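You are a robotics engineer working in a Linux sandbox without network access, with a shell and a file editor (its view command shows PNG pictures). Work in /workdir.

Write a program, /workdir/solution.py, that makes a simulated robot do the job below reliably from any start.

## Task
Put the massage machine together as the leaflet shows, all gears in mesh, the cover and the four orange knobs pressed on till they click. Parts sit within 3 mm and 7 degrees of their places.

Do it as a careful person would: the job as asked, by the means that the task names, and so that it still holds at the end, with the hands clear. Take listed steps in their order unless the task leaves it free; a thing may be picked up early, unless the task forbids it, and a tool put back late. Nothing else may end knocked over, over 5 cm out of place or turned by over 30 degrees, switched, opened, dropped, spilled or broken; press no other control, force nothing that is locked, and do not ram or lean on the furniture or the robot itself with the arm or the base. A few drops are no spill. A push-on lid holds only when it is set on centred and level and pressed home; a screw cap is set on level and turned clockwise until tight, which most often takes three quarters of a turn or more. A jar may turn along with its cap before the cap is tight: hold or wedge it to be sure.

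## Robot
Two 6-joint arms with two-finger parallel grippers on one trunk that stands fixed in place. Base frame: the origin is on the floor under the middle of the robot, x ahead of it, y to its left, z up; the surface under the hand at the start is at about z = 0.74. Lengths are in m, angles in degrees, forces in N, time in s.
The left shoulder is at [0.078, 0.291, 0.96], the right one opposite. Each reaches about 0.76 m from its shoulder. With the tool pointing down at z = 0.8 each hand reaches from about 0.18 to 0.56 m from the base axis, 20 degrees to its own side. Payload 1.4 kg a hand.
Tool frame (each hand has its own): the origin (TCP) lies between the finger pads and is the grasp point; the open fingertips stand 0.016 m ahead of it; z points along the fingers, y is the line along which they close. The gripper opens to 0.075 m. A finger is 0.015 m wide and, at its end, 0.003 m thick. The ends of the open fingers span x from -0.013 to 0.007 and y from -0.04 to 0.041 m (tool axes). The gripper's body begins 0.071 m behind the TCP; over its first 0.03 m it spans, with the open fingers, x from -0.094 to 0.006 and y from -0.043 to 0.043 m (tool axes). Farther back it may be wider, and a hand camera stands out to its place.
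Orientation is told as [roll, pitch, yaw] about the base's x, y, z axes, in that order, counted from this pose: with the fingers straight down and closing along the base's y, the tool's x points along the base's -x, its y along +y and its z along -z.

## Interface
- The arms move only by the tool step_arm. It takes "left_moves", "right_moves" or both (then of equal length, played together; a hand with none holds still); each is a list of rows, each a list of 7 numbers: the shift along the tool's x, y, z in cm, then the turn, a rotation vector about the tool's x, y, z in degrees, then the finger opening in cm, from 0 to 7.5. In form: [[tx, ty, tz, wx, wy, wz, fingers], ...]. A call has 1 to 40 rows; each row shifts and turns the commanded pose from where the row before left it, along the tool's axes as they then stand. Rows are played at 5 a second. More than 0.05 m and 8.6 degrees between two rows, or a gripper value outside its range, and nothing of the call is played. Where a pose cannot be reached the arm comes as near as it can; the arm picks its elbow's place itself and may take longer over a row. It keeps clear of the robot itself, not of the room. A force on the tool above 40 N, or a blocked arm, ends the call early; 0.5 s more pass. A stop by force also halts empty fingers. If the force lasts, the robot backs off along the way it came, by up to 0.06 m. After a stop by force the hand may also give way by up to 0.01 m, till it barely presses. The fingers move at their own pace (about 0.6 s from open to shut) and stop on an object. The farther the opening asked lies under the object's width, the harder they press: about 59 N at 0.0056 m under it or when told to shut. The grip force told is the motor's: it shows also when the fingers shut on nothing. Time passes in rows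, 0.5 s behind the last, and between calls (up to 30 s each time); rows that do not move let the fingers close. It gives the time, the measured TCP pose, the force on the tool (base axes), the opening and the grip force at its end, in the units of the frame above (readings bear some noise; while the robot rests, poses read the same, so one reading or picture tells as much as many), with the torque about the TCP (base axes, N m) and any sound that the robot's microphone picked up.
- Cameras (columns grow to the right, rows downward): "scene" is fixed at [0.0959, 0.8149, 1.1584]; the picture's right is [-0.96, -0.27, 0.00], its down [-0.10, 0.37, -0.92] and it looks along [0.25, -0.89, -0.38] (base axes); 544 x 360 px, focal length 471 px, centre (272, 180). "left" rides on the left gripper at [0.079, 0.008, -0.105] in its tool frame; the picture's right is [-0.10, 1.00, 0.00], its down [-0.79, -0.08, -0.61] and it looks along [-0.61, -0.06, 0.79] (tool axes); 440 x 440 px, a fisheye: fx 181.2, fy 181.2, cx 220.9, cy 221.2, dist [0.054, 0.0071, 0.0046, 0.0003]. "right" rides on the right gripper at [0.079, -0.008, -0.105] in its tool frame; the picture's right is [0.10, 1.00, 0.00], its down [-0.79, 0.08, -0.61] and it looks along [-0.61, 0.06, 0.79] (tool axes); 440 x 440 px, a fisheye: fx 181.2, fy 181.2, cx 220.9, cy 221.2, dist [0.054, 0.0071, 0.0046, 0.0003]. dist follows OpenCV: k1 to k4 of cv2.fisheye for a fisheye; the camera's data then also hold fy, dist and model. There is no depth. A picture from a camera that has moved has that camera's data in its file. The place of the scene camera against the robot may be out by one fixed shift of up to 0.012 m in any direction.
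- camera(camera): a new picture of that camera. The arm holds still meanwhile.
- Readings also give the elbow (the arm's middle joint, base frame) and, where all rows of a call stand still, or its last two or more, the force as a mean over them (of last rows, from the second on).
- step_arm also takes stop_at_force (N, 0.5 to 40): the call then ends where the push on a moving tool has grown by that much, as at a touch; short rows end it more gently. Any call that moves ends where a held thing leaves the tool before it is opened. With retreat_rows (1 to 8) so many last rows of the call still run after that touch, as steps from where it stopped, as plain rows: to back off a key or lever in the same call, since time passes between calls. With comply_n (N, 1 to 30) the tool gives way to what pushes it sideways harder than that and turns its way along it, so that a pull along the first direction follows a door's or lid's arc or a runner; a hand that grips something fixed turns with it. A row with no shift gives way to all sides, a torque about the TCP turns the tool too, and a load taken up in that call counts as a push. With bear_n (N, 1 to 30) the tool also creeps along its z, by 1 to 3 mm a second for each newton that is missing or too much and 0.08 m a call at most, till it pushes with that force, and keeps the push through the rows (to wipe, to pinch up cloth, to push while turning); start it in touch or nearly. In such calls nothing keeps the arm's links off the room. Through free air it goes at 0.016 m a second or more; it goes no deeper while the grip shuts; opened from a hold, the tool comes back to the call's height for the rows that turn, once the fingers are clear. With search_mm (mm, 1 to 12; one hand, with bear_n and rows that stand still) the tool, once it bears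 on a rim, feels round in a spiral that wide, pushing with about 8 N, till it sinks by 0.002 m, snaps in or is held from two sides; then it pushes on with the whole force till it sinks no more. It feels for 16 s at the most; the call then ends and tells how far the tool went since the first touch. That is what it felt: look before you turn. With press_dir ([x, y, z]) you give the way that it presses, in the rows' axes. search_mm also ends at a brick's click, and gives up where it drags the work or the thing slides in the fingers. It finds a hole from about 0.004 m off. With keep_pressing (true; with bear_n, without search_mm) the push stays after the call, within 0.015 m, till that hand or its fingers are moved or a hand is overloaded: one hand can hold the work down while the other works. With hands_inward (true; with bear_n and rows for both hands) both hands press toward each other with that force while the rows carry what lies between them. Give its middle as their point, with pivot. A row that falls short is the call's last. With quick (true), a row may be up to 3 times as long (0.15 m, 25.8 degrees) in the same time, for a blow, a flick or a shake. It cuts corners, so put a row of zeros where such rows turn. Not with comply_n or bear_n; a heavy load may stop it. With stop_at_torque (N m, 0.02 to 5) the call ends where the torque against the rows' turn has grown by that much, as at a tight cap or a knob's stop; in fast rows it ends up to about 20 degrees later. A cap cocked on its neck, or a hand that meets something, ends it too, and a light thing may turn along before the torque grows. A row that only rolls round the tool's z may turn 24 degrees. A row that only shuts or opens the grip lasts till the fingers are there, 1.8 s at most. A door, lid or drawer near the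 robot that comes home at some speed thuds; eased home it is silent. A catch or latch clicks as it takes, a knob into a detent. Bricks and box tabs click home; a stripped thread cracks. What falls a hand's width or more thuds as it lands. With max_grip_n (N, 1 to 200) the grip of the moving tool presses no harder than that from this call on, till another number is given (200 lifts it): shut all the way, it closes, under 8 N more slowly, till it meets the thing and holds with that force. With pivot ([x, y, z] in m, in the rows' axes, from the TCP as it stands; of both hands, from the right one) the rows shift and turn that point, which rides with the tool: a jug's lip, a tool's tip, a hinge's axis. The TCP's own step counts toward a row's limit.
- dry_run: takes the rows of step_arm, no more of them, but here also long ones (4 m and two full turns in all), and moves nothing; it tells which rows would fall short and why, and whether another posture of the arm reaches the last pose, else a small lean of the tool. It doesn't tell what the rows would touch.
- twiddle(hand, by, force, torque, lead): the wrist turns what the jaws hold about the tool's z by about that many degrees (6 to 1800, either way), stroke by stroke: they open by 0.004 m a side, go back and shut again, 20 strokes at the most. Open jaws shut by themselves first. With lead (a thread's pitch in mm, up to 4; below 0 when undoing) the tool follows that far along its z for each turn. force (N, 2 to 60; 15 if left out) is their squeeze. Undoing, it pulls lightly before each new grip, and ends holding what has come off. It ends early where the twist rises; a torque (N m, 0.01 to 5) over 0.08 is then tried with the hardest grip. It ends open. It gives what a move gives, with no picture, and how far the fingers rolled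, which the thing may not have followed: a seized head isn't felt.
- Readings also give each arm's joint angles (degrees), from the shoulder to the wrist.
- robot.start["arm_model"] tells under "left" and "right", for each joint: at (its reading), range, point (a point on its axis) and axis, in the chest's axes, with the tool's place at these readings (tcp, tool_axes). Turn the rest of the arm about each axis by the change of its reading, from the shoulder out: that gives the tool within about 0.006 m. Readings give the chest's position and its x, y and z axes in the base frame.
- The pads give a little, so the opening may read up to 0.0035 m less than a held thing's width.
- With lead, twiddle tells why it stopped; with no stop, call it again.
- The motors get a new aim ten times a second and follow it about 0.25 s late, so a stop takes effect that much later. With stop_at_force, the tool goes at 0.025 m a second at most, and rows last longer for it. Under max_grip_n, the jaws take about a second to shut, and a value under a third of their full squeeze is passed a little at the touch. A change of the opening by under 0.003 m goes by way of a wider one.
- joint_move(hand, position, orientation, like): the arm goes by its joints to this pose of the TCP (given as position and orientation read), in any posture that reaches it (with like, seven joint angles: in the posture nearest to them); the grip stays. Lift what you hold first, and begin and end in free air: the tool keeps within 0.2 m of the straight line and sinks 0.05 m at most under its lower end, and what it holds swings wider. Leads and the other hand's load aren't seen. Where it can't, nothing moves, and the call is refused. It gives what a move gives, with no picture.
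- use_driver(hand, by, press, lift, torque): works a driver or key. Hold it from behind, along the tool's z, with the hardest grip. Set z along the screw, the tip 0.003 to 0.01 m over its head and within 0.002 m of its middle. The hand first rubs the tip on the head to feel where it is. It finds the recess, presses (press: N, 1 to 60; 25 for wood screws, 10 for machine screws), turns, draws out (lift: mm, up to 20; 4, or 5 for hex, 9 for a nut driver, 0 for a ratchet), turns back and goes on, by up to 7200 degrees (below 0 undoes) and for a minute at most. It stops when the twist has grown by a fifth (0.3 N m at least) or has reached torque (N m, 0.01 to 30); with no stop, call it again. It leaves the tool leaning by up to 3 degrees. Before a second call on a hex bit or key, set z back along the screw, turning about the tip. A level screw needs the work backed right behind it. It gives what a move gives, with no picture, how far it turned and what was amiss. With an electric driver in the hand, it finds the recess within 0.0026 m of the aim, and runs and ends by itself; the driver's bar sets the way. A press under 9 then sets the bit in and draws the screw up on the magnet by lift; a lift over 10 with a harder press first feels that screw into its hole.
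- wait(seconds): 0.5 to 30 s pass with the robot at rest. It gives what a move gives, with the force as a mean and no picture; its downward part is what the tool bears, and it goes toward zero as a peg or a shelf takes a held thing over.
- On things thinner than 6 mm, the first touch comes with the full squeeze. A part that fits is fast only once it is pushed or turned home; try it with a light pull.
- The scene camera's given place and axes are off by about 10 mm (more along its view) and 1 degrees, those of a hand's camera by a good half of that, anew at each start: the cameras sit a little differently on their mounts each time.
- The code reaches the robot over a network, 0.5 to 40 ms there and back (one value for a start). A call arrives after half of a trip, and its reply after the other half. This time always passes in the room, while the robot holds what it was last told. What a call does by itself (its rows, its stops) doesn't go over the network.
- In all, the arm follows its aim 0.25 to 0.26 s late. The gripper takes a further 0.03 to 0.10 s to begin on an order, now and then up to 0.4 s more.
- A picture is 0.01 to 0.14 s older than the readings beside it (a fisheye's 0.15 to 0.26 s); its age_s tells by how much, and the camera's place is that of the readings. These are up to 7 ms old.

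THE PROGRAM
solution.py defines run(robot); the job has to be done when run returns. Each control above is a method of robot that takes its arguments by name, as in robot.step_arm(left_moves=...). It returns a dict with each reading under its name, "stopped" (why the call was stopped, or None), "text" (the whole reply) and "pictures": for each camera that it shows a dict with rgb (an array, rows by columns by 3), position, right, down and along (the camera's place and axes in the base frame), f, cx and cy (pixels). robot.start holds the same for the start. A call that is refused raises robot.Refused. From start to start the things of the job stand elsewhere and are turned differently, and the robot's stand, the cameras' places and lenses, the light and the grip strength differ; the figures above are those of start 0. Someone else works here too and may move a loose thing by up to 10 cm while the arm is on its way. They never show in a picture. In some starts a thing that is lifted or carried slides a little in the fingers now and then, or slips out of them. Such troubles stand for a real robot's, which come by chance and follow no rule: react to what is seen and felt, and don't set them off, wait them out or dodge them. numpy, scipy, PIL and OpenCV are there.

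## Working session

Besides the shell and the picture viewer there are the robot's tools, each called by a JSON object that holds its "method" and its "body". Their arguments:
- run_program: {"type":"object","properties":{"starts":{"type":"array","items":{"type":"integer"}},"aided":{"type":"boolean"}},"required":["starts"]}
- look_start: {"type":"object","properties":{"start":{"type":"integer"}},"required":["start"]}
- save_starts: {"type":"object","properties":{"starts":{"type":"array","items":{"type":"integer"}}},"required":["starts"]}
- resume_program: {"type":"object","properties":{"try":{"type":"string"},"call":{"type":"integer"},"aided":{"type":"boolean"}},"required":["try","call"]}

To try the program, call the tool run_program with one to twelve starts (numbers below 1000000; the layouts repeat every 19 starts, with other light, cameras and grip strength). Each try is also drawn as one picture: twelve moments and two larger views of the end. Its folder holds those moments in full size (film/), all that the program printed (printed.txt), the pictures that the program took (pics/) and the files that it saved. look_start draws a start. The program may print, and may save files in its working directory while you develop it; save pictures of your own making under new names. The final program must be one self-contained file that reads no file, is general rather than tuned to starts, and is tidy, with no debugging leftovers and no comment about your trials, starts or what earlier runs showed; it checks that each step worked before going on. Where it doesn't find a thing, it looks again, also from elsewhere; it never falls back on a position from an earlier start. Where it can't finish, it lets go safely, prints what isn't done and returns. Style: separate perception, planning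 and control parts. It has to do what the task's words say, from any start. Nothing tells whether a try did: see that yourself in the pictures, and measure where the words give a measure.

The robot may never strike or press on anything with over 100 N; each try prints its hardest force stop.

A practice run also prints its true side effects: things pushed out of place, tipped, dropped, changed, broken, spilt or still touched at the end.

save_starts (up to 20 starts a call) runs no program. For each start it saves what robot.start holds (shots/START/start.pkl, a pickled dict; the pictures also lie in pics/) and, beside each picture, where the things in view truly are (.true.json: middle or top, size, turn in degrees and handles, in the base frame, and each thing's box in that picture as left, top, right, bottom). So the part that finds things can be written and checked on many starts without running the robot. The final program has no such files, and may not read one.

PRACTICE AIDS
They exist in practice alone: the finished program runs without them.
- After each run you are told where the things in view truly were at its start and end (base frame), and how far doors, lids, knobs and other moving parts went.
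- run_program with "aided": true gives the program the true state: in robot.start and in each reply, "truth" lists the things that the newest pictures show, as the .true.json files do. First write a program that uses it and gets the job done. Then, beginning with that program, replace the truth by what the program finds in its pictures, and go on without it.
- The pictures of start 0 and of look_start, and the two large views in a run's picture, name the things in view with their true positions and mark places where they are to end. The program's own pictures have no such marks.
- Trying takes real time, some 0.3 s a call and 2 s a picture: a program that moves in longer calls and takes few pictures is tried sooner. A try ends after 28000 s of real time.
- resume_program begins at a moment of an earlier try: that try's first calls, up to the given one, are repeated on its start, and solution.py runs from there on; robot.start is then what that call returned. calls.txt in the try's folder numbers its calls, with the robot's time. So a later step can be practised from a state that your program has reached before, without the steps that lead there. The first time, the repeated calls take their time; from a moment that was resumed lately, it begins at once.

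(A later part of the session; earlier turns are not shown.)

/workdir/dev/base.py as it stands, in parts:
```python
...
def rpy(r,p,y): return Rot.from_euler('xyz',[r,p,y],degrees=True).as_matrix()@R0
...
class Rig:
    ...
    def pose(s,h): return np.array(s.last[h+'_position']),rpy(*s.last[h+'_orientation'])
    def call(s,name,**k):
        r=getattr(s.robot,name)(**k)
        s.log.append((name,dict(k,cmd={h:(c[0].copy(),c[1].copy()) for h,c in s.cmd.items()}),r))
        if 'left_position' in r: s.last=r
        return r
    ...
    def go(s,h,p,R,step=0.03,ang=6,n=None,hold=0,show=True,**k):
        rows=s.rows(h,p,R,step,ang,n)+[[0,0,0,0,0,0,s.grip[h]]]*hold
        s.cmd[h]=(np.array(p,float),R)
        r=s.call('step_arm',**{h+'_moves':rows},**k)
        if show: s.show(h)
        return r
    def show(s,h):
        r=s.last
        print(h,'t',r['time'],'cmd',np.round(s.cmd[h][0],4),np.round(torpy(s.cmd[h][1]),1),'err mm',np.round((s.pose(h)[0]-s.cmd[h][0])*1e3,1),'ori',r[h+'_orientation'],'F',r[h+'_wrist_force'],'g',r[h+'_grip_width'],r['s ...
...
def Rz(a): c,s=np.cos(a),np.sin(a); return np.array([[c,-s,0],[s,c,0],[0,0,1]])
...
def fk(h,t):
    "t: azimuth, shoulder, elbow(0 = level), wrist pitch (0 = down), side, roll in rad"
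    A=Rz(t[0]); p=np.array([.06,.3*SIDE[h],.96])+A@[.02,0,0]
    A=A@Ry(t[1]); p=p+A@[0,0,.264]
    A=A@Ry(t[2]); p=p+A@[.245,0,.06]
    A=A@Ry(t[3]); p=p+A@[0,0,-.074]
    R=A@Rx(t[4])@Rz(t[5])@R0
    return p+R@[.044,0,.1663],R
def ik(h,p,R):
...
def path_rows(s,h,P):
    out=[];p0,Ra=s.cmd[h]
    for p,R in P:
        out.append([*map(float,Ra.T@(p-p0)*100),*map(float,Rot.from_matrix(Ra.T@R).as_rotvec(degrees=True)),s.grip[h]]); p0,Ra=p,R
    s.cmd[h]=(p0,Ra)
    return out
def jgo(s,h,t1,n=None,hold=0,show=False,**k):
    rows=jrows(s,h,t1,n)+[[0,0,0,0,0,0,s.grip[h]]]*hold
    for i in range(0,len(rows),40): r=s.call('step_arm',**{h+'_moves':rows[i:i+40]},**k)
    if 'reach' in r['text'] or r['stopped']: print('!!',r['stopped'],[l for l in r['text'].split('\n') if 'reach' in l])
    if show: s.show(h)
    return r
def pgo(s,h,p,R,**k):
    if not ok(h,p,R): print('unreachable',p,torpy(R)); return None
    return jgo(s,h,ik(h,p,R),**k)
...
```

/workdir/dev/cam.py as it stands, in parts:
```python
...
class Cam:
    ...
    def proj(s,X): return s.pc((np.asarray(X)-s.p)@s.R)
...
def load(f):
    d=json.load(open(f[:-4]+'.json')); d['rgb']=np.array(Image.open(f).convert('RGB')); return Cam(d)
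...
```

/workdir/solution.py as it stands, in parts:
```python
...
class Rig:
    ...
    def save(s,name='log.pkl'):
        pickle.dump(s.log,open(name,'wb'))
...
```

View /workdir/start0/pics/000_scene.png

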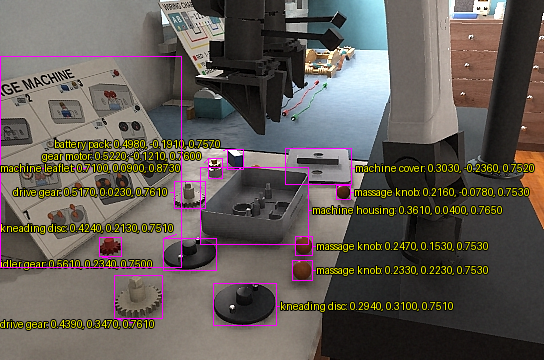

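```bash
cd /workdir && cat tmp/h5.py tmp/a2.py tmp/l.py && python tmp/l.py && cat shots/0/*/*.true.json 2>/dev/null | head -c 5000; ls shots/0 shots/0/*; ls runs/005_start3 runs/005_start3/film; cat dev/e3.py
```

```text
import sys;sys.path.insert(0,'dev')
from trk import *
np.set_printoptions(precision=2,suppress=True,linewidth=200)
L=pickle.load(open('runs/005_start3/log.pkl','rb'))
def cam(i): return Cam(list(L[i][2]['pictures'].values())[0])
res,masks,_=pickle.load(open('tmp/h3.pkl','rb'))
mounts={}
for h in SIDE:
    for i in [i for i in res if res[i][3]==h][:4]:
        m,sc=fit_mount(cam(i),h,75);print(h,sc,m[:3,3]);mounts[h]=m
    masks[h]=finger_mask(cam(i),m,75)
P=dict(a=110,b=75,rc=15,t=2.3,rx=-15,ry=27.5,rr=18.2,rz=16,bx=28.3,by0=-30.5,by1=-56.5,bz=16,wz=6,w1x=-40,w2x=-38.3,w3x=40,w4x=36.5,w4y=20,w5y=31,bb=0,df=0,dk=0,dcx=0,dcy=0,z0=0)
def build(P,arg,eye):
    g=type('P',(),P);out=[]
    out.append((rrect(g.a,g.b,g.rc,50),COOL,'ro'))
    out.append((rrect(g.a-g.t,g.b-g.t,g.rc-g.t,50),DARK,'ri'))
    out.append((rrect(g.a+g.bb,g.b+g.bb,g.rc,g.z0,(30,20,4)),COOL,'bo'))
    out.append((arc((g.rx,g.ry),g.rr,g.rz,36),RIDGE,'ring'))
    for s in (1,-1):
        out.append((cat([seg((s*g.bx,g.by0-2,g.bz),(s*g.bx,g.by1+2,g.bz),10),seg((s*14,g.by0,g.bz),(s*26,g.by0,g.bz),6),seg((s*14,g.by1,g.bz),(s*26,g.by1,g.bz),6)]),RIDGE,'br'))
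    out.append((cat([seg((g.w1x,-28,g.wz),(g.w2x,12,g.wz),12),seg((g.w3x,-28,g.wz),(g.w4x,18,g.wz),14),seg((g.w4x-2,g.w4y+.6,g.wz),(8,g.w5y-1.6,g.wz),10)]),VALLEY,'wire'))
    X,Tn=cat([o[0] for o in out]);kind=np.concatenate([np.full(len(o[0][0]),o[1]) for o in out]);nm=np.concatenate([[o[2]]*len(o[0][0]) for o in out])
    v=np.where(kind<3,inside(X,eye),True)
    N=np.c_[Tn[:,1],-Tn[:,0],0*Tn[:,0]];d=eye-X;d/=np.linalg.norm(d,axis=1)[:,None];fa=(N*d).sum(1)
    v&=(nm!='bo')|(fa>.05);v&=(nm!='ro')|(fa<-.02)
    return X,Tn,kind,v
if __name__=='__main__':
  V=[]
  for i in res:
    if res[i][1]<.55: continue
    c=cam(i);im=Img(c,masks[res[i][3]]);M=res[i][0]
    q=np.rint(c.pc(ap(M,[[x,y,5] for x in range(-80,81,8) for y in range(-50,51,8)]))).astype(int).clip(0,439);col=c.rgb[q[:,1],q[:,0]][im.ok[q[:,1],q[:,0]]].mean(0);im.k=col[0]/col[2]
    V.append(dict(im=im,M=M,arg=None,h=res[i][3],i=i))
  keys=[k for k in P if k not in('a','b','df','dk','dcx','dcy','z0')]
  bundle(V,build,P,keys,3,S=4,sig=1.5);bundle(V,build,P,keys,3,S=3,sig=1);bundle(V,build,P,keys,3)
  pickle.dump(({v['i']:(v['M'],v['sc'],None,v['h']) for v in V},masks,P,mounts),open('tmp/h5.pkl','wb'))
  for h in SIDE:
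    bundle([dict(v) for v in V if v['h']==h],build,dict(P),keys+['df','dk','dcx','dcy'],4)
    bundle([dict(v) for v in V if v['h']==h],build,dict(P),keys+['dcx','dcy'],4)
import sys;sys.path.insert(0,'dev')
from trk import *
from scipy.optimize import least_squares
np.set_printoptions(precision=2,suppress=True,linewidth=200)
L=pickle.load(open('runs/005_start3/log.pkl','rb'))
def cam(i): return Cam(list(L[i][2]['pictures'].values())[0])
res,masks,P,mounts=pickle.load(open('tmp/h5.pkl','rb'))
H=T(Rz(np.radians(-88)),[312,49,740])
def reads(i,h):
    c=cam(i);r=L[i-1][2];return T(c.R,c.p*1e3),T(rpy(*r[h+'_orientation']),np.array(r[h+'_position'])*1e3)
def chain(h,t,ln=(0,0,0,0)):
    M=T(Rz(t[0]),[60,300*SIDE[h],960]);o=[M]
    M=M@T(Ry(t[1]),[20,0,0]);o.append(M)
    M=M@T(Ry(t[2]),[0,0,264+ln[0]]);o.append(M)
    M=M@T(Ry(t[3]),[245+ln[1],0,60]);o.append(M)
    M=M@T(Rx(t[4]),[0,0,-74-ln[2]]);o.append(M)
    M=M@T(Rz(t[5]));o.append(M)
    return M@T(R0)@T(p=[44,0,166.3+ln[3]]),o
def grav(h,t):
    M,o=chain(h,t);ms=[(1.0,(o[1][:3,3]+o[2][:3,3])/2,1),(1.0,(o[2][:3,3]+o[3][:3,3])/2,2),(.4,o[3][:3,3],3),(.4,o[4][:3,3],4),(.7,ap(o[5],[0,0,-70]),5)]
    return np.array([sum(np.cross((p-o[j][:3,3])/1e3,[0,0,-9.81*m])@o[j][:3,[2,1,1,1,0,2][j]] for m,p,k in ms if k>=j) for j in range(6)])
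for h in SIDE:
    G=[i for i in res if res[i][3]==h]
    gm=ex(np.array([lg(inv(b)@a) for a,b in [reads(i,h) for i in G]]).mean(0))
    Q=[];D=[]
    for i in G:
        M=reads(i,h)[0]@inv(gm);q=ik(h,M[:3,3]/1e3,M[:3,:3]);Q.append(q)
        D.append(np.sign(q-joints(h,L[i-3][2] if 'left_position' in L[i-3][2] else L[i-2][2])))
    GR=[grav(h,q) for q in Q]
    groups=dict(off=np.full(6,.05),base=np.r_[[10]*3,[.02]*3],ln=np.full(4,3),sag=np.r_[1e-9,.005,.005,.02,.02,1e-9],back=np.full(6,.005),mrot=np.full(3,.01),mt=np.full(3,3.),gain=np.full(6,.03))
    for use in (['off','mrot'],['off','base','mrot'],['off','sag','mrot'],['off','gain','mrot'],['off','base','sag','mrot'],['off','base','ln','mrot'],['off','base','back','mrot'],['off','base','sag','back','mrot'],['off','base','sag','back','mrot','gain'],list(groups)):
        def un(x):
            d={k:np.zeros(len(v)) for k,v in groups.items()};j=0
            for k in use: n=len(groups[k]);d[k]=x[j:j+n]*groups[k];j+=n
            return d
        def f(x):
            d=un(x);B=T(p=[60,300*SIDE[h],900]);B=B@ex(d['base'])@inv(B);o=[]
            for i,q,s,g in zip(G,Q,D,GR):
                M=B@chain(h,q+d['off']+d['sag']*g+d['back']*s+d['gain']*(q-np.mean(Q,0)),d['ln'])[0]@ex(np.r_[d['mt'],d['mrot']])@mounts[h]
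                o.append(lg(inv(H@inv(res[i][0])@inv(mounts[h]))@M@inv(mounts[h]))*[1,1,1,200,200,200])
            return np.r_[np.ravel(o),x*.5]
        s=least_squares(f,np.zeros(sum(len(groups[k]) for k in use)));r=s.fun[:6*len(G)].reshape(-1,6)
        print(h,use,'rms',r.std(0)*[1,1,1,.286,.286,.286]);d=un(s.x)
        if len(use)>=5 or len(use)==3: print('    ',{k:(d[k]*np.where(groups[k]<1,57.3,1)) for k in use})
import json,glob,pickle
for s in range(19):
    th={}
    for c in ['scene','left','right']:
        d=json.load(open(f'shots/{s}/pics/000_{c}.true.json'))
        for t in d['things']:
            th[(t['name'],tuple(t['centre']))]=t
    st=pickle.load(open(f'shots/{s}/start.pkl','rb'))
    print('start',s,st['left_position'],st['right_position'],st['pictures']['scene']['position'],st['chest position'])
    print('   '+'; '.join(f"{k[0].split()[-1] if 'gear' not in k[0] else k[0].replace(' gear','').replace('gear ','')} {k[1][0]:.3f},{k[1][1]:.3f},{t['yaw']:.0f}"+(f" z{t['foot_top_z'][0]} {t['size']}" if 'housing' in k[0] else '') +(' TILT' if t['tilt']>1 and 'leaf' not in k[0] else '') for k,t in sorted(th.items())))
start 0 [0.3011, 0.1499, 0.9638] [0.3229, -0.0893, 0.9643] [0.0959 0.8149 1.1584] [0.0001, 0.0001, 0.9601]
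   pack 0.498,-0.191,132; drive 0.439,0.347,-103; drive 0.517,0.023,-70; motor 0.522,-0.121,42; idler 0.561,0.234,-72; idler 0.688,-0.163,-63; disc 0.294,0.310,76; disc 0.424,0.213,-93; cover 0.303,-0.236,100; housing 0.361,0.040,-90 z0.74 [0.22, 0.15, 0.05]; leaflet 0.710,0.090,-92; knob 0.216,-0.078,108; knob 0.233,0.223,96; knob 0.247,0.153,87; knob 0.428,-0.140,3
start 1 [0.3359, 0.2074, 0.9645] [0.2543, -0.0964, 1.0076] [ 0.2189 -0.8064  1.0926] [0.0, -0.0001, 0.9601]
   pack 0.603,-0.156,-115; drive 0.587,-0.024,-91; drive 0.588,0.143,-94; motor 0.435,0.348,-136; idler 0.575,0.360,-84; idler 0.654,-0.265,-45; disc 0.405,0.221,-99; disc 0.519,0.254,-87; cover 0.432,-0.221,166; housing 0.455,0.020,-90 z0.74 [0.22, 0.15, 0.05]; knob 0.309,0.043,154; knob 0.324,0.098,-166; knob 0.331,-0.050,100; knob 0.581,0.073,4
start 2 [0.3487, 0.1862, 0.9637] [0.3166, -0.1043, 0.9644] [0.2385 0.7353 1.1512] [-0.0, -0.0001, 0.96]
   pack 0.586,-0.286,-75; drive 0.604,0.203,-63; drive 0.638,-0.111,67; motor 0.588,0.016,-130; idler 0.473,0.248,174; idler 0.656,-0.302,-56; disc 0.364,0.248,99; disc 0.488,0.125,-90; cover 0.423,-0.374,5; housing 0.464,-0.048,-90 z0.74 [0.22, 0.15, 0.05]; knob 0.328,0.031,-59; knob 0.331,-0.086,-91; knob 0.413,0.113,-169; knob 0.428,-0.243,-54
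start 3 [0.2932, 0.169, 1.017] [0.2641, -0.064, 1.0007] [-0.0294 -0.258   2.0311] [-0.0001, -0.0, 0.9598]
   pack 0.544,-0.244,-5; drive 0.458,-0.144,-114; drive 0.463,0.127,-75; motor 0.435,0.051,-83; idler 0.445,-0.233,-77; idler 0.474,0.216,-73; disc 0.225,0.304,-17; disc 0.352,0.252,-90; cover 0.267,-0.185,4; housing 0.312,0.049,-88 z0.74 [0.22, 0.15, 0.05]; leaflet 0.642,0.023,-84; knob 0.179,0.140,106; knob 0.188,-0.021,20; knob 0.206,0.213,65; knob 0.537,0.279,-67
start 4 [0.3293, 0.221, 0.9632] [0.3153, -0.1073, 0.9643] [0.0996 0.7908 1.1597] [-0.0, -0.0002, 0.9599]
   pack 0.632,-0.214,-175; drive 0.535,0.332,-59; drive 0.550,0.007,110; motor 0.568,-0.154,102; idler 0.410,0.362,154; idler 0.549,-0.100,-175; disc 0.330,0.215,-87; disc 0.445,0.218,-90; cover 0.384,-0.227,83; housing 0.409,0.040,-89 z0.74 [0.22, 0.15, 0.05]; leaflet 0.720,0.049,-93; knob 0.274,0.110,75; knob 0.282,0.036,95; knob 0.284,-0.049,77; knob 0.550,0.146,-13
start 5 [0.316, 0.24, 0.9637] [0.2678, -0.0603, 0.9635] [ 0.0684 -0.7596  1.27  ] [0.0001, -0.0003, 0.9602]
   pack 0.552,-0.145,-63; drive 0.457,-0.121,1; drive 0.490,0.115,-37; motor 0.556,0.249,15; idler 0.492,0.287,-76; idler 0.511,-0.235,-158; disc 0.264,0.220,-90; disc 0.395,0.309,100; cover 0.350,-0.289,-2; housing 0.345,0.038,-89 z0.74 [0.22, 0.15, 0.05]; knob 0.220,0.142,160; knob 0.231,0.079,-49; knob 0.262,0.302,-34; knob 0.382,0.213,-113
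start 6 [0.3493, 0.1836, 0.9642] [0.2518, -0.1034, 1.0176] [ 0.1577 -0.823   1.1343] [-0.0, -0.0001, 0.9599]
   pack 0.647,-0.002,-110; drive 0.600,-0.080,-90; drive 0.631,0.133,-99; motor 0.584,0.042,-81; idler 0.548,0.138,16; idler 0.607,-0.247,-40; disc 0.378,0.179,-93; disc 0.530,0.233,8; cover 0.434,-0.290,-20; housing 0.461,-0.010,-90 z0.74 [0.22, 0.15, 0.05]; knob 0.324,-0.108,-160; knob 0.345,0.018,-24; knob 0.393,0.257,-176; knob 0.637,-0.186,-41
start 7 [0.2968, 0.4078, 0.9609] [0.3239, -0.2269, 1.0092] [ 0.1614 -0.9879  1.122 ] [-0.0, 0.0, 0.96]
   pack 0.611,-0.067,3; drive 0.614,0.015,0; drive 0.719,-0.430,-105; motor 0.631,0.106,128; idler 0.492,0.171,-112; idler 0.595,-0.143,126; disc 0.372,0.089,-68; disc 0.488,0.025,-90; cover 0.474,-0.443,171; housing 0.453,-0.203,-88 z0.74 [0.22, 0.15, 0.05]; knob 0.313,-0.175,87; knob 0.320,-0.119,-129; knob 0.330,-0.002,56; knob 0.398,-0.015,37
start 8 [0.2666, 0.0483, 1.0069] [0.2351, -0.4933, 1.0054] [0.0212 0.7172 1.1557] [0.0001, 0.0, 0.9601]
   pack 0.503,-0.251,111; drive 0.458,0.115,-32; drive 0.466,-0.174,-91; motor 0.472,-0.017,-95; plug 0.409,-0.724,1 TILT; idler 0.443,0.209,-81; idler 0.506,-0.322,123; disc 0.227,0.135,-102; disc 0.338,0.125,-90; cover 0.348,-0.371,73; housing 0.311,-0.060,-90 z0.74 [0.22, 0.15, 0.05]; leaflet 0.639,0.045,-95; knob 0.190,-0.021,100; knob 0.210,-0.328,80; knob 0.238,0.240,-2; knob 0.281,-0.206,-147
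start 9 [0.296, 0.4035, 0.9624] [0.2958, -0.2613, 1.023] [ 0.2746 -0.9138  1.1827] [-0.0, 0.0002, 0.9601]
   pack 0.694,-0.258,179; drive 0.653,0.149,-177; drive 0.662,-0.116,-20; motor 0.363,0.058,20; idler 0.446,0.069,137; idler 0.708,-0.386,59; disc 0.418,0.210,115; disc 0.657,0.010,-82; cover 0.511,-0.377,-14; housing 0.508,-0.111,-88 z0.74 [0.22, 0.15, 0.05]; knob 0.368,-0.076,85; knob 0.377,-0.140,106; knob 0.381,-0.205,81; knob 0.573,0.176,-153
start 10 [0.3383, 0.2094, 0.9641] [0.303, -0.1415, 0.9646] [ 0.3242 -0.7929  1.2265] [0.0001, -0.0001, 0.96]
   pack 0.541,-0.241,-22; drive 0.591,0.273,75; drive 0.596,-0.086,-72; motor 0.553,0.002,-104; idler 0.434,0.274,170; idler 0.490,-0.171,59; disc 0.312,0.213,-172; disc 0.431,0.179,-94; cover 0.347,-0.296,174; housing 0.411,-0.010,-90 z0.74 [0.22, 0.15, 0.05]; knob 0.281,-0.118,74; knob 0.292,-0.043,85; knob 0.296,0.060,34; knob 0.593,0.197,128
start 11 [0.3145, 0.1095, 0.9644] [0.349, -0.1854, 0.9645] [-0.0144  1.0422  1.2623] [-0.0, 0.0, 0.9601]
   pack 0.723,-0.332,137; drive 0.615,0.108,-29; drive 0.635,-0.114,-78; motor 0.588,-0.023,-39; idler 0.590,0.192,-105; idler 0.619,-0.300,-91; disc 0.370,0.125,-90; disc 0.479,0.175,-101; cover 0.460,-0.278,9; housing 0.454,-0.046,-90 z0.74 [0.22, 0.15, 0.05]; knob 0.317,-0.058,122; knob 0.330,0.018,69; knob 0.335,-0.130,145; knob 0.372,0.201,88
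start 12 [0.3021, 0.1414, 0.9644] [0.2603, -0.0841, 0.9922] [-0.0671 -0.6808  1.2084] [-0.0001, 0.0, 0.9602]
   pack 0.495,-0.130,-163; drive 0.488,0.292,-159; drive 0.644,-0.268,-59; motor 0.553,0.021,173; idler 0.491,-0.198,143; idler 0.550,0.106,120; disc 0.251,0.182,-92; disc 0.382,0.176,-95; cover 0.347,-0.289,92; housing 0.367,-0.024,-94 z0.74 [0.22, 0.15, 0.05]; leaflet 0.697,0.015,-91; knob 0.222,-0.021,101; knob 0.224,-0.178,31; knob 0.394,0.261,55; knob 0.525,0.171,-96
start 13 [0.3206, 0.1047, 0.9656] [0.3376, -0.2036, 0.9638] [0.0395 0.7395 1.2621] [-0.0001, 0.0001, 0.96]
   pack 0.494,-0.338,-88; drive 0.508,-0.163,-35; drive 0.509,0.093,-95; motor 0.545,0.192,43; idler 0.498,-0.071,83; idler 0.595,-0.289,113; disc 0.257,0.177,-89; disc 0.420,0.329,179; cover 0.324,-0.217,-2; housing 0.361,-0.010,-90 z0.74 [0.22, 0.15, 0.05]; leaflet 0.697,0.056,-89; knob 0.226,-0.018,-35; knob 0.248,-0.086,96; knob 0.339,0.301,-147; knob 0.382,0.150,-13
start 14 [0.2998, 0.1475, 1.0199] [0.3232, -0.0936, 0.9647] [-0.0491  0.8868  1.1211] [0.0001, -0.0001, 0.96]
   pack 0.574,-0.128,83; drive 0.564,-0.019,174; drive 0.578,0.201,-91; motor 0.518,0.092,-108; idler 0.585,0.072,-58; idler 0.629,-0.219,-59; disc 0.407,0.439,173; disc 0.484,0.303,-178; cover 0.370,-0.147,-3; housing 0.405,0.078,-90 z0.74 [0.22, 0.15, 0.05]; knob 0.276,0.028,103; knob 0.277,0.204,-166; knob 0.280,0.113,117; knob 0.333,0.321,57
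start 15 [0.3056, 0.1294, 0.9977] [0.2821, -0.1793, 1.0116] [0.0077 0.644  1.2006] [0.0001, 0.0, 0.9601]
   pack 0.580,-0.231,-159; drive 0.594,-0.141,-89; drive 0.636,0.246,-31; motor 0.591,-0.043,170; idler 0.519,0.119,52; idler 0.654,-0.216,161; disc 0.355,0.207,82; disc 0.485,0.243,-52; cover 0.415,-0.318,101; housing 0.461,-0.060,-90 z0.74 [0.22, 0.15, 0.05]; knob 0.320,0.095,-126; knob 0.329,-0.091,88; knob 0.339,0.000,105; knob 0.429,0.099,-145
start 16 [0.299, 0.1476, 1.0245] [0.2852, -0.4303, 0.9967] [0.0934 0.8086 1.0602] [-0.0001, -0.0001, 0.9601]
   pack 0.541,-0.297,-73; plug 0.593,-0.626,1 TILT; drive 0.560,-0.045,42; drive 0.702,-0.226,-135; motor 0.536,0.139,176; plug 0.509,-0.624,1 TILT; idler 0.494,0.375,-165; idler 0.607,-0.179,37; disc 0.320,0.280,32; disc 0.441,0.261,-94; cover 0.384,-0.173,-2; housing 0.411,0.040,-90 z0.74 [0.22, 0.15, 0.05]; knob 0.276,0.076,-10; knob 0.285,0.006,101; knob 0.286,0.140,94; knob 0.290,-0.046,109
start 17 [0.3222, 0.1001, 0.9643] [0.2886, -0.1672, 1.0199] [ 0.3454 -1.2406  1.123 ] [-0.0001, -0.0001, 0.96]
   pack 0.638,-0.268,-31; drive 0.614,-0.108,-90; drive 0.620,-0.014,122; motor 0.614,0.069,-159; idler 0.550,0.148,29; idler 0.621,-0.399,-90; disc 0.380,0.092,163; disc 0.443,0.213,3; cover 0.440,-0.336,6; housing 0.468,-0.119,-89 z0.74 [0.22, 0.15, 0.05]; knob 0.325,-0.144,86; knob 0.328,-0.089,74; knob 0.341,-0.010,-43; knob 0.517,0.063,-44
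start 18 [0.2854, 0.1761, 1.0139] [0.3214, -0.098, 0.9652] [ 0.0743 -0.8186  1.1879] [-0.0, 0.0, 0.9601]
   pack 0.489,-0.242,-84; drive 0.458,-0.114,-68; drive 0.460,0.139,100; motor 0.486,-0.006,-153; idler 0.467,0.267,-20; idler 0.477,-0.310,46; disc 0.221,0.312,76; disc 0.271,0.135,72; cover 0.298,-0.328,-5; housing 0.314,-0.068,93 z0.74 [0.22, 0.15, 0.05]; leaflet 0.652,-0.034,-87; knob 0.174,-0.057,94; knob 0.183,-0.191,-65; knob 0.369,0.113,171; knob 0.378,0.257,94
{"time_s": 0.0, "things": [{"name": "machine housing", "centre": [0.361, 0.04, 0.765], "size": [0.22, 0.15, 0.05], "yaw": -90.0, "tilt": 0, "foot_top_z": [0.74, 0.79], "box": [89, 133, 223, 227]}, {"name": "gear motor", "centre": [0.522, -0.121, 0.76], "size": [0.032, 0.032, 0.04], "yaw": 42.0, "tilt": 0, "foot_top_z": [0.74, 0.78], "box": [118, 235, 132, 253]}, {"name": "battery pack", "centre": [0.498, -0.191, 0.757], "size": [0.052, 0.022, 0.034], "yaw": 132.0, "tilt": 0, "foot_top_z": [0.74, 0.774], "box": [91, 228, 108, 251]}, {"name": "idler gear", "centre": [0.561, 0.234, 0.75], "size": [0.034, 0.034, 0.021], "yaw": -72.0, "tilt": 0, "foot_top_z": [0.74, 0.761], "box": [253, 232, 266, 245]}, {"name": "drive gear", "centre": [0.439, 0.347, 0.761], "size": [0.064, 0.064, 0.042], "yaw": -103.0, "tilt": 0, "foot_top_z": [0.74, 0.782], "box": [294, 181, 322, 207]}, {"name": "kneading disc", "centre": [0.424, 0.213, 0.751], "size": [0.086, 0.086, 0.022], "yaw": -93.0, "tilt": 0, "foot_top_z": [0.74, 0.762], "box": [231, 175, 271, 211]}, {"name": "idler gear", "centre": [0.688, -0.163, 0.75], "size": [0.034, 0.034, 0.021], "yaw": -63.0, "tilt": 0, "foot_top_z": [0.74, 0.761]}, {"name": "drive gear", "centre": [0.517, 0.023, 0.761], "size": [0.064, 0.064, 0.042], "yaw": -70.0, "tilt": 0, "foot_top_z": [0.74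, 0.782], "box": [177, 226, 188, 245]}, {"name": "kneading disc", "centre": [0.294, 0.31, 0.751], "size": [0.086, 0.086, 0.022], "yaw": 76.0, "tilt": 0, "foot_top_z": [0.74, 0.762], "box": [276, 104, 327, 156]}, {"name": "massage knob", "centre": [0.233, 0.223, 0.753], "size": [0.029, 0.029, 0.027], "yaw": 96.0, "tilt": 0, "foot_top_z": [0.74, 0.767], "box": [246, 87, 267, 106]}, {"name": "massage knob", "centre": [0.247, 0.153, 0.753], "size": [0.029, 0.029, 0.027], "yaw": 87.0, "tilt": 0, "foot_top_z": [0.74, 0.767], "box": [204, 100, 222, 118]}, {"name": "massage knob", "centre": [0.216, -0.078, 0.753], "size": [0.029, 0.029, 0.027], "yaw": 108.0, "tilt": 0, "foot_top_z": [0.74, 0.767], "box": [72, 111, 93, 133]}, {"name": "massage knob", "centre": [0.428, -0.14, 0.753], "size": [0.029, 0.029, 0.027], "yaw": 3.0, "tilt": 0, "foot_top_z": [0.74, 0.767], "box": [96, 211, 108, 223]}, {"name": "machine cover", "centre": [0.303, -0.236, 0.752], "size": [0.22, 0.15, 0.025], "yaw": 100.0, "tilt": 0, "foot_top_z": [0.74, 0.765], "box": [9, 119, 104, 215]}, {"name": "machine leaflet", "centre": [0.71, 0.09, 0.873], "size": [0.42, 0.193, 0.265], "yaw": -92.0, "tilt": 0, "foot_top_z": [0.74, 1.005], "box": [130, 249, 279, 364]}]}{"time_s": 0.0, "things": [{"name": "machine housing", "centre": [0.361, 0.04, 0.765], "size": [0.22, 0.15, 0.05], "yaw": -90.0, "tilt": 0, "foot_top_z": [0.74, 0.79], "box": [232, 130, 364, 221]}, {"name": "gear motor", "centre": [0.522, -0.121, 0.76], "size": [0.032, 0.032, 0.04], "yaw": 42.0, "tilt": 0, "foot_top_z": [0.74, 0.78], "box": [201, 226, 215, 245]}, {"name": "battery pack", "centre": [0.498, -0.191, 0.757], "size": [0.052, 0.022, 0.034], "yaw": 132.0, "tilt": 0, "foot_top_z": [0.74, 0.774], "box": [166, 213, 189, 239]}, {"name": "idler gear",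 "centre": [0.561, 0.234, 0.75], "size": [0.034, 0.034, 0.021], "yaw": -72.0, "tilt": 0, "foot_top_z": [0.74, 0.761], "box": [328, 244, 340, 256]}, {"name": "drive gear", "centre": [0.439, 0.347, 0.761], "size": [0.064, 0.064, 0.042], "yaw": -103.0, "tilt": 0, "foot_top_z": [0.74, 0.782], "box": [373, 206, 394, 228]}, {"name": "kneading disc", "centre": [0.424, 0.213, 0.751], "size": [0.086, 0.086, 0.022], "yaw": -93.0, "tilt": 0, "foot_top_z": [0.74, 0.762], "box": [335, 191, 364, 223]}, {"name": "idler gear", "centre": [0.688, -0.163, 0.75], "size": [0.034, 0.034, 0.021], "yaw": -63.0, "tilt": 0, "foot_top_z": [0.74, 0.761], "box": [188, 269, 200, 280]}, {"name": "drive gear", "centre": [0.517, 0.023, 0.761], "size": [0.064, 0.064, 0.042], "yaw": -70.0, "tilt": 0, "foot_top_z": [0.74, 0.782]}, {"name": "kneading disc", "centre": [0.294, 0.31, 0.751], "size": [0.086, 0.086, 0.022], "yaw": 76.0, "tilt": 0, "foot_top_z": [0.74, 0.762], "box": [379, 140, 415, 186]}, {"name": "massage knob", "centre": [0.233, 0.223, 0.753], "size": [0.029, 0.029, 0.027], "yaw": 96.0, "tilt": 0, "foot_top_z": [0.74, 0.767], "box": [375, 120, 395, 141]}, {"name": "massage knob", "centre": [0.247, 0.153, 0.753], "size": [0.029, 0.029, 0.027], "yaw": 87.0, "tilt": 0, "foot_top_z": [0.74, 0.767], "box": [347, 119, 367, 139]}, {"name": "massage knob", "centre": [0.216, -0.078, 0.753], "size": [0.029, 0.029, 0.027], "yaw": 108.0, "tilt": 0, "foot_top_z": [0.74, 0.767], "box": [229, 79, 249, 97]}, {"name": "massage knob", "centre": [0.428, -0.14, 0.753], "size": [0.029, 0.029, 0.027], "yaw": 3.0, "tilt": 0, "foot_top_z": [0.74, 0.767], "box": [191, 192, 205, 207]}, {"name": "machine cover", "centre": [0.303, -0.236, 0.752], "size": [0.22, 0.15, 0.025], "yaw": 100.0, "tilt": 0, "foot_top_z": [0.74,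 0.765], "box": [82, 83, 213, 185]}, {"name": "machine leaflet", "centshots/0/start.pkl

shots/0:
pics
start.pkl

shots/0/pics:
000_left.json
000_left.png
000_left.true.json
000_right.json
000_right.png
000_right.true.json
000_scene.json
000_scene.png
000_scene.true.json
runs/005_start3:
calls.txt
film
film.png
log.pkl
pics
printed.txt
solution.py

runs/005_start3/film:
00_0s.png
01_18s.png
02_39s.png
03_62s.png
04_80s.png
05_104s.png
06_126s.png
07_153s.png
08_182s.png
09_218s.png
10_258s.png
11_289s.png
def run(robot):
    g=Rig(robot)
    rng=np.random.default_rng(0)
    T=robot.start['truth']
    try:
        g.pgo('right',[0.25,-0.40,0.95],rpy(0,0,0))
        H=np.array([t['centre'] for t in T if 'housing' in t['name']][0])
        for h in ('left','right'):
            n=0
            while n<22:
                p=H+[rng.uniform(-.04,.1),rng.uniform(-.09,.09),0];p[2]=rng.uniform(.825,.90)
                R=rpy(rng.uniform(-10,10),rng.uniform(-15,10),rng.uniform(-80,80)-35*SIDE[h])
                if not ok(h,p,R,4): continue
                n+=1
                g.pgo(h,p,R,hold=2); g.pic(h)
            g.pgo(h,[0.3,0.2*SIDE[h],0.92],rpy(0,0,0))
            for t in T:
                c=np.array(t['centre'])
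                if (c[1]>0.03)!=(h=='left') or 'hous' in t['name'] or 'leaf' in t['name'] or 'plug' in t['name']: continue
                if 'knob' in t['name'] and abs(c[0]-.206)>.002: continue
                az=np.degrees(np.arctan2(c[1]-.3*SIDE[h],c[0]-.06))
                for yaw,d,pit,z in ((0,.09,-5,.805),(70,.03,0,.805),(-70,.0,0,.805)):
                    p=c+Rz(np.radians(az+yaw))@[d,0,0];p[2]=z
                    if np.all(np.abs(p-H)[:2]<[.12,.15]): p[2]=.825
                    R=rpy(0,pit,az+yaw)
                    if p[0]>.53 and abs(p[1])<.25: continue
                    if not ok(h,p,R): continue
                    q=g.cmd[h][0].copy();q[2]=.85; g.pgo(h,q,g.cmd[h][1])
                    q=p.copy();q[2]=.85; g.pgo(h,q,R)
                    g.pgo(h,p,R,hold=2); g.pic(h); print(len(g.log)-1,t['name'],c)
            q=g.cmd[h][0].copy();q[2]=.87; g.pgo(h,q,g.cmd[h][1])
            g.pgo(h,[0.25,0.40*SIDE[h],0.95],rpy(0,0,0))
    finally:
        g.save()
```

```bash
cd /workdir && cat > tmp/v2.py <<'E'
import sys;sys.path.insert(0,'dev')
from trk import *
L=pickle.load(open('runs/005_start3/log.pkl','rb'))
def cam(i): return Cam(list(L[i][2]['pictures'].values())[0])
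ims=[cam(i).rgb for i in (50,58,66,78,98,173)]
save(np.vstack([np.hstack(ims[:3]),np.hstack(ims[3:])]))
E
python tmp/v2.py; cat runs/005_start3/printed.txt | head -40; cat runs/004_start3/solution.py | tail -30; ls runs/004_start3/pics
```

```text
50 gear motor [0.435 0.051 0.76 ]
54 gear motor [0.435 0.051 0.76 ]
58 idler gear [0.474 0.216 0.75 ]
62 idler gear [0.474 0.216 0.75 ]
66 drive gear [0.463 0.127 0.761]
70 drive gear [0.463 0.127 0.761]
74 kneading disc [0.352 0.252 0.751]
78 kneading disc [0.352 0.252 0.751]
82 kneading disc [0.352 0.252 0.751]
86 kneading disc [0.225 0.304 0.751]
90 kneading disc [0.225 0.304 0.751]
!! None ["left hand out of reach, approached as far as the arm can: row 8 (row 8: the arm would meet the robot's body; short by 0.002 m and 6.0 degrees)"]
!! None ["left hand out of reach, approached as far as the arm can: row 1 (row 1: the arm would meet the robot's body; short by 0.021 m and 0.0 degrees)"]
94 kneading disc [0.225 0.304 0.751]
98 massage knob [0.206 0.213 0.753]
!! None ['left hand out of reach, approached as far as the arm can: row 12 (row 12: joint 6 at its end (1 is at the shoulder); short by 0.003 m and 3.0 degrees)']
102 massage knob [0.206 0.213 0.753]
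106 massage knob [0.206 0.213 0.753]
!! None ["left hand out of reach, approached as far as the arm can: row 15 (row 15: the arm would meet the robot's body; short by 0.011 m and 5.0 degrees)"]
157 idler gear [ 0.445 -0.233  0.75 ]
161 idler gear [ 0.445 -0.233  0.75 ]
165 drive gear [ 0.458 -0.144  0.761]
169 drive gear [ 0.458 -0.144  0.761]
173 machine cover [ 0.267 -0.185  0.752]
177 machine cover [ 0.267 -0.185  0.752]
181 machine cover [ 0.267 -0.185  0.752]
Rig.jgo=jgo;Rig.pgo=pgo
def run(robot):
    g=Rig(robot)
    try:
        g.pgo('right',[0.25,-0.40,0.95],rpy(0,0,0))
        c=np.array([0.642,0.023,0.873]); A=Rz(np.radians(6))
        up=A@np.array([0.153,0,0.265]); up/=np.linalg.norm(up); lf=A@np.array([0,1.,0]); nn=np.cross(up,lf)
        R=A@rpy(0,-55,0)
        for h,us in (('left',[0.14,0.0]),('right',[-0.14,0.0])):
            for u in us:
                for v in [0.17,0.08,0.0]:
                    p=c+u*lf+v*up+nn*0.06
                    if g.pgo(h,p,R,hold=2,show=True): g.pic(h)
                g.pgo(h,c+u*lf+0.12*up+nn*0.1,R)
            g.pgo(h,[0.25,0.40*SIDE[h],0.95],rpy(0,0,0))
        # friction tests
        h='left'
        t=ik(h,[0.36,0.05,0.86],rpy(0,0,0))
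        g.jgo(h,t,hold=3)
        np.set_printoptions(precision=2,suppress=True,linewidth=200)
        for j in range(6):
            print('joint',j)
            d=0
            for st in [1,1,1,1,1,1,-1,-1,-1,-1,-1,-1,-1,-1,-1,1,1,1]:
                d+=st*(0.4 if j<3 else 0.8)
                tt=t.copy();tt[j]+=np.radians(d)
                r=g.jgo(h,tt,n=1,hold=1)
                print(round(d,1),np.degrees(joints(h,r)-t),r[h+'_wrist_force'])
    finally:
        g.save()
000_left.json
000_left.png
000_right.json
000_right.png
000_scene.json
000_scene.png
004_left.json
004_left.png
006_left.json
006_left.png
008_left.json
008_left.png
012_left.json
012_left.png
014_left.json
014_left.png
018_right.json
018_right.png
021_right.json
021_right.png
024_right.json
024_right.png
027_right.json
027_right.png
```

View /workdir/tmp/a.png

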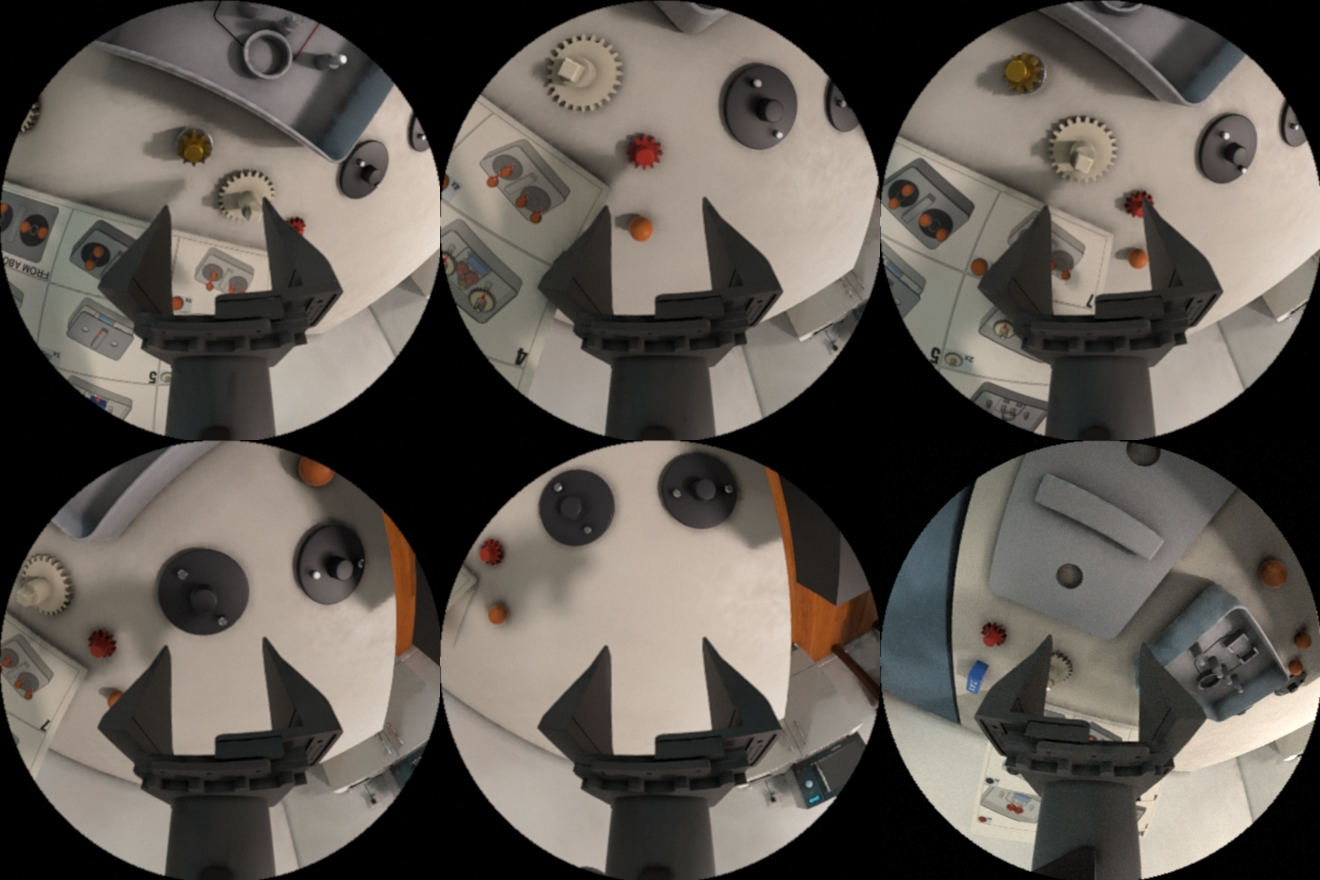

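```bash
cd /workdir && cat > tmp/v2.py <<'E'
import sys;sys.path.insert(0,'dev')
from trk import *
ims=[]
for f in ['006_left','008_left','012_left','014_left','021_right','024_right']:
    c=load(f'runs/004_start3/pics/{f}.png')
    A=Rz(np.radians(6));up=A@np.array([0.153,0,0.265]); up/=np.linalg.norm(up); lf=A@np.array([0,1.,0]);c0=np.array([0.642,0.023,0.873])
    p=c.p;nn=np.cross(up,lf);foot=p-nn*((p-c0)@nn)
    u=np.linspace(-.11,.11,500);U,V=np.meshgrid(u,u)
    uv=c.proj(foot-U[...,None]*lf-(V[...,None]+.0)*up).astype(np.float32)
    ims.append(cv2.remap(c.rgb,uv[...,0],uv[...,1],cv2.INTER_CUBIC))
save(np.vstack([np.hstack(ims[:3]),np.hstack(ims[3:])])*1.2)
E
python tmp/v2.py
```

```text
(no output)
```

View /workdir/tmp/a.png

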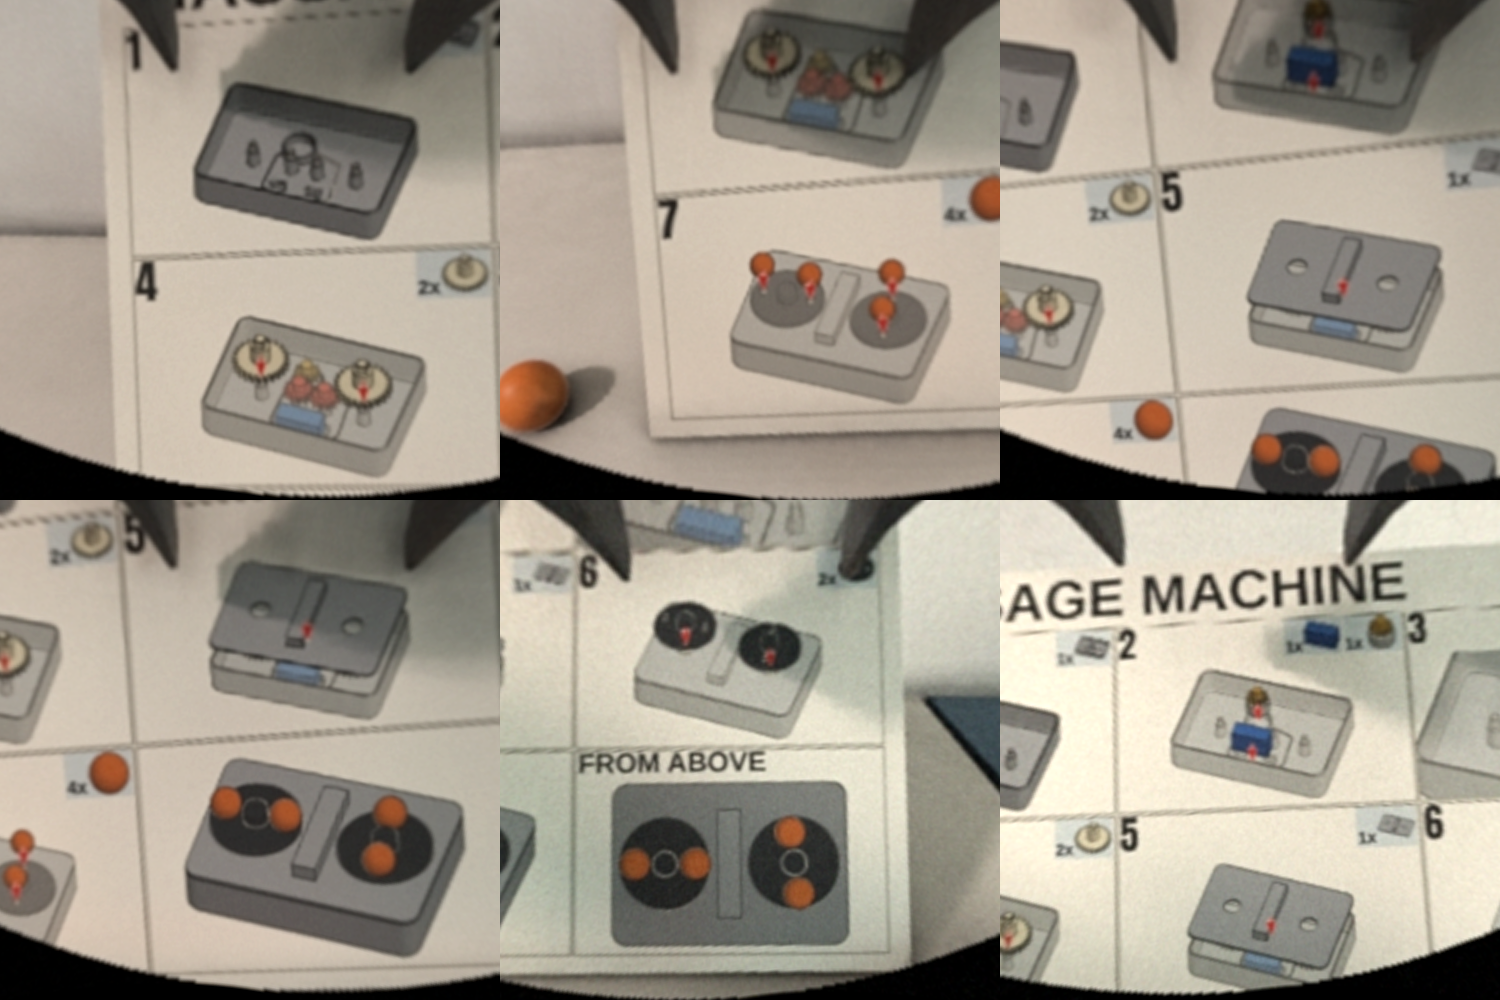

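```bash
cd /workdir && cat > dev/e6.py <<'E'
def run(robot):
    g=Rig(robot);rng=np.random.default_rng(1)
    np.set_printoptions(precision=2,suppress=True,linewidth=200)
    try:
        g.pgo('right',[0.25,-0.40,0.95],rpy(0,0,0))
        h='left';t=ik(h,[0.40,0.05,0.83],rpy(0,0,-30))
        def q(): return ik(h,*g.pose(h))
        def play(Q,**k):
            r=g.call('step_arm',**{h+'_moves':path_rows(g,h,[fk(h,x) for x in Q])},**k);g.log[-1][1]['Q']=np.array(Q);return r
        g.jgo(h,t+[0,-.2,0,.1,0,0]);g.jgo(h,t,hold=3)
        db=np.radians([.3,1.15,.7,.8,.6,.5])*[1,-1,1,1,1,1]
        for i in range(18):
            goal=t+np.radians(rng.uniform(-1,1,6));n=[6,10,16][i%3]
            play([goal]);
            play([goal+db*2.5*(1-.7*k/n)*(-1)**k for k in range(n)]+[goal]*2);print('dither',n,np.degrees(q()-goal),(g.pose(h)[0]-fk(h,goal)[0])*1e3)
        for i in range(12):
            g.jgo(h,ik(h,[0.40,0.05,0.87],rpy(0,0,-30)));n=[2,5,15,30][i%4]
            play([ik(h,[0.40,0.05,0.87-.04*(k+1)/n],rpy(0,0,-30)) for k in range(n)]+[t]);print('descent',n,np.degrees(q()-t),(g.pose(h)[0]-fk(h,t)[0])*1e3)
        for i in range(30):
            z=.83-.001*i;tt=ik(h,[0.40,0.05,z],rpy(0,0,-30));play([tt]);print('mm',i,np.degrees(q()-tt),(g.pose(h)[0]-fk(h,tt)[0])*1e3,g.last[h+'_wrist_force'])
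        g.grip[h]=0
        g.pgo(h,[.4,.05,.88],rpy(0,0,-30))
        g.pgo(h,[.3,.4,.86],rpy(0,0,0));g.pgo(h,[.28,.42,.78],rpy(0,0,0),show=True)
        for z in np.arange(.77,.70,-.005): g.go(h,[.28,.42,z],rpy(0,0,0),hold=3)
        g.go(h,[.28,.42,.79],rpy(0,0,0),hold=2)
        r=g.go(h,[.28,.42,.73],rpy(0,0,0),step=.004,stop_at_force=5);print(r['text'])
        g.go(h,[.28,.42,.73],rpy(0,0,0));g.go(h,[.28,.42,.76],rpy(0,0,0),hold=2)
        r=g.call('joint_move',hand=h,position=[.28,.42,.80],orientation=[0,0,0]);print(r['text'][:200]);g.cmd[h]=(np.array([.28,.42,.80]),rpy(0,0,0));g.show(h)
        g.go(h,[.28,.42,.80],rpy(0,0,0),hold=3)
        r=g.call('joint_move',hand=h,position=[.28,.42,.80],orientation=[0,0,0]);g.show(h)
        print(g.call('dry_run',left_moves=[[0,0,-100,0,0,0,0]])['text'])
        print(g.call('dry_run',left_moves=[[0,0,-1,0,0,0,0]]))
        g.go(h,[.28,.42,.765],rpy(0,0,0),hold=2)
        for f in (5,10,20,30):
            r=g.call('step_arm',left_moves=[[0,0,0,0,0,0,0]]*15,bear_n=f);print(r['text']);g.show(h)
            r=g.call('wait',seconds=1);g.show(h)
        r=g.call('step_arm',left_moves=[[0,0,0,0,0,0,0]]*5,bear_n=10,search_mm=4);print(r['text']);g.show(h)
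    finally:
        g.save()
E
cat dev/base.py dev/e6.py > solution.py
```

```text
(no output)
```

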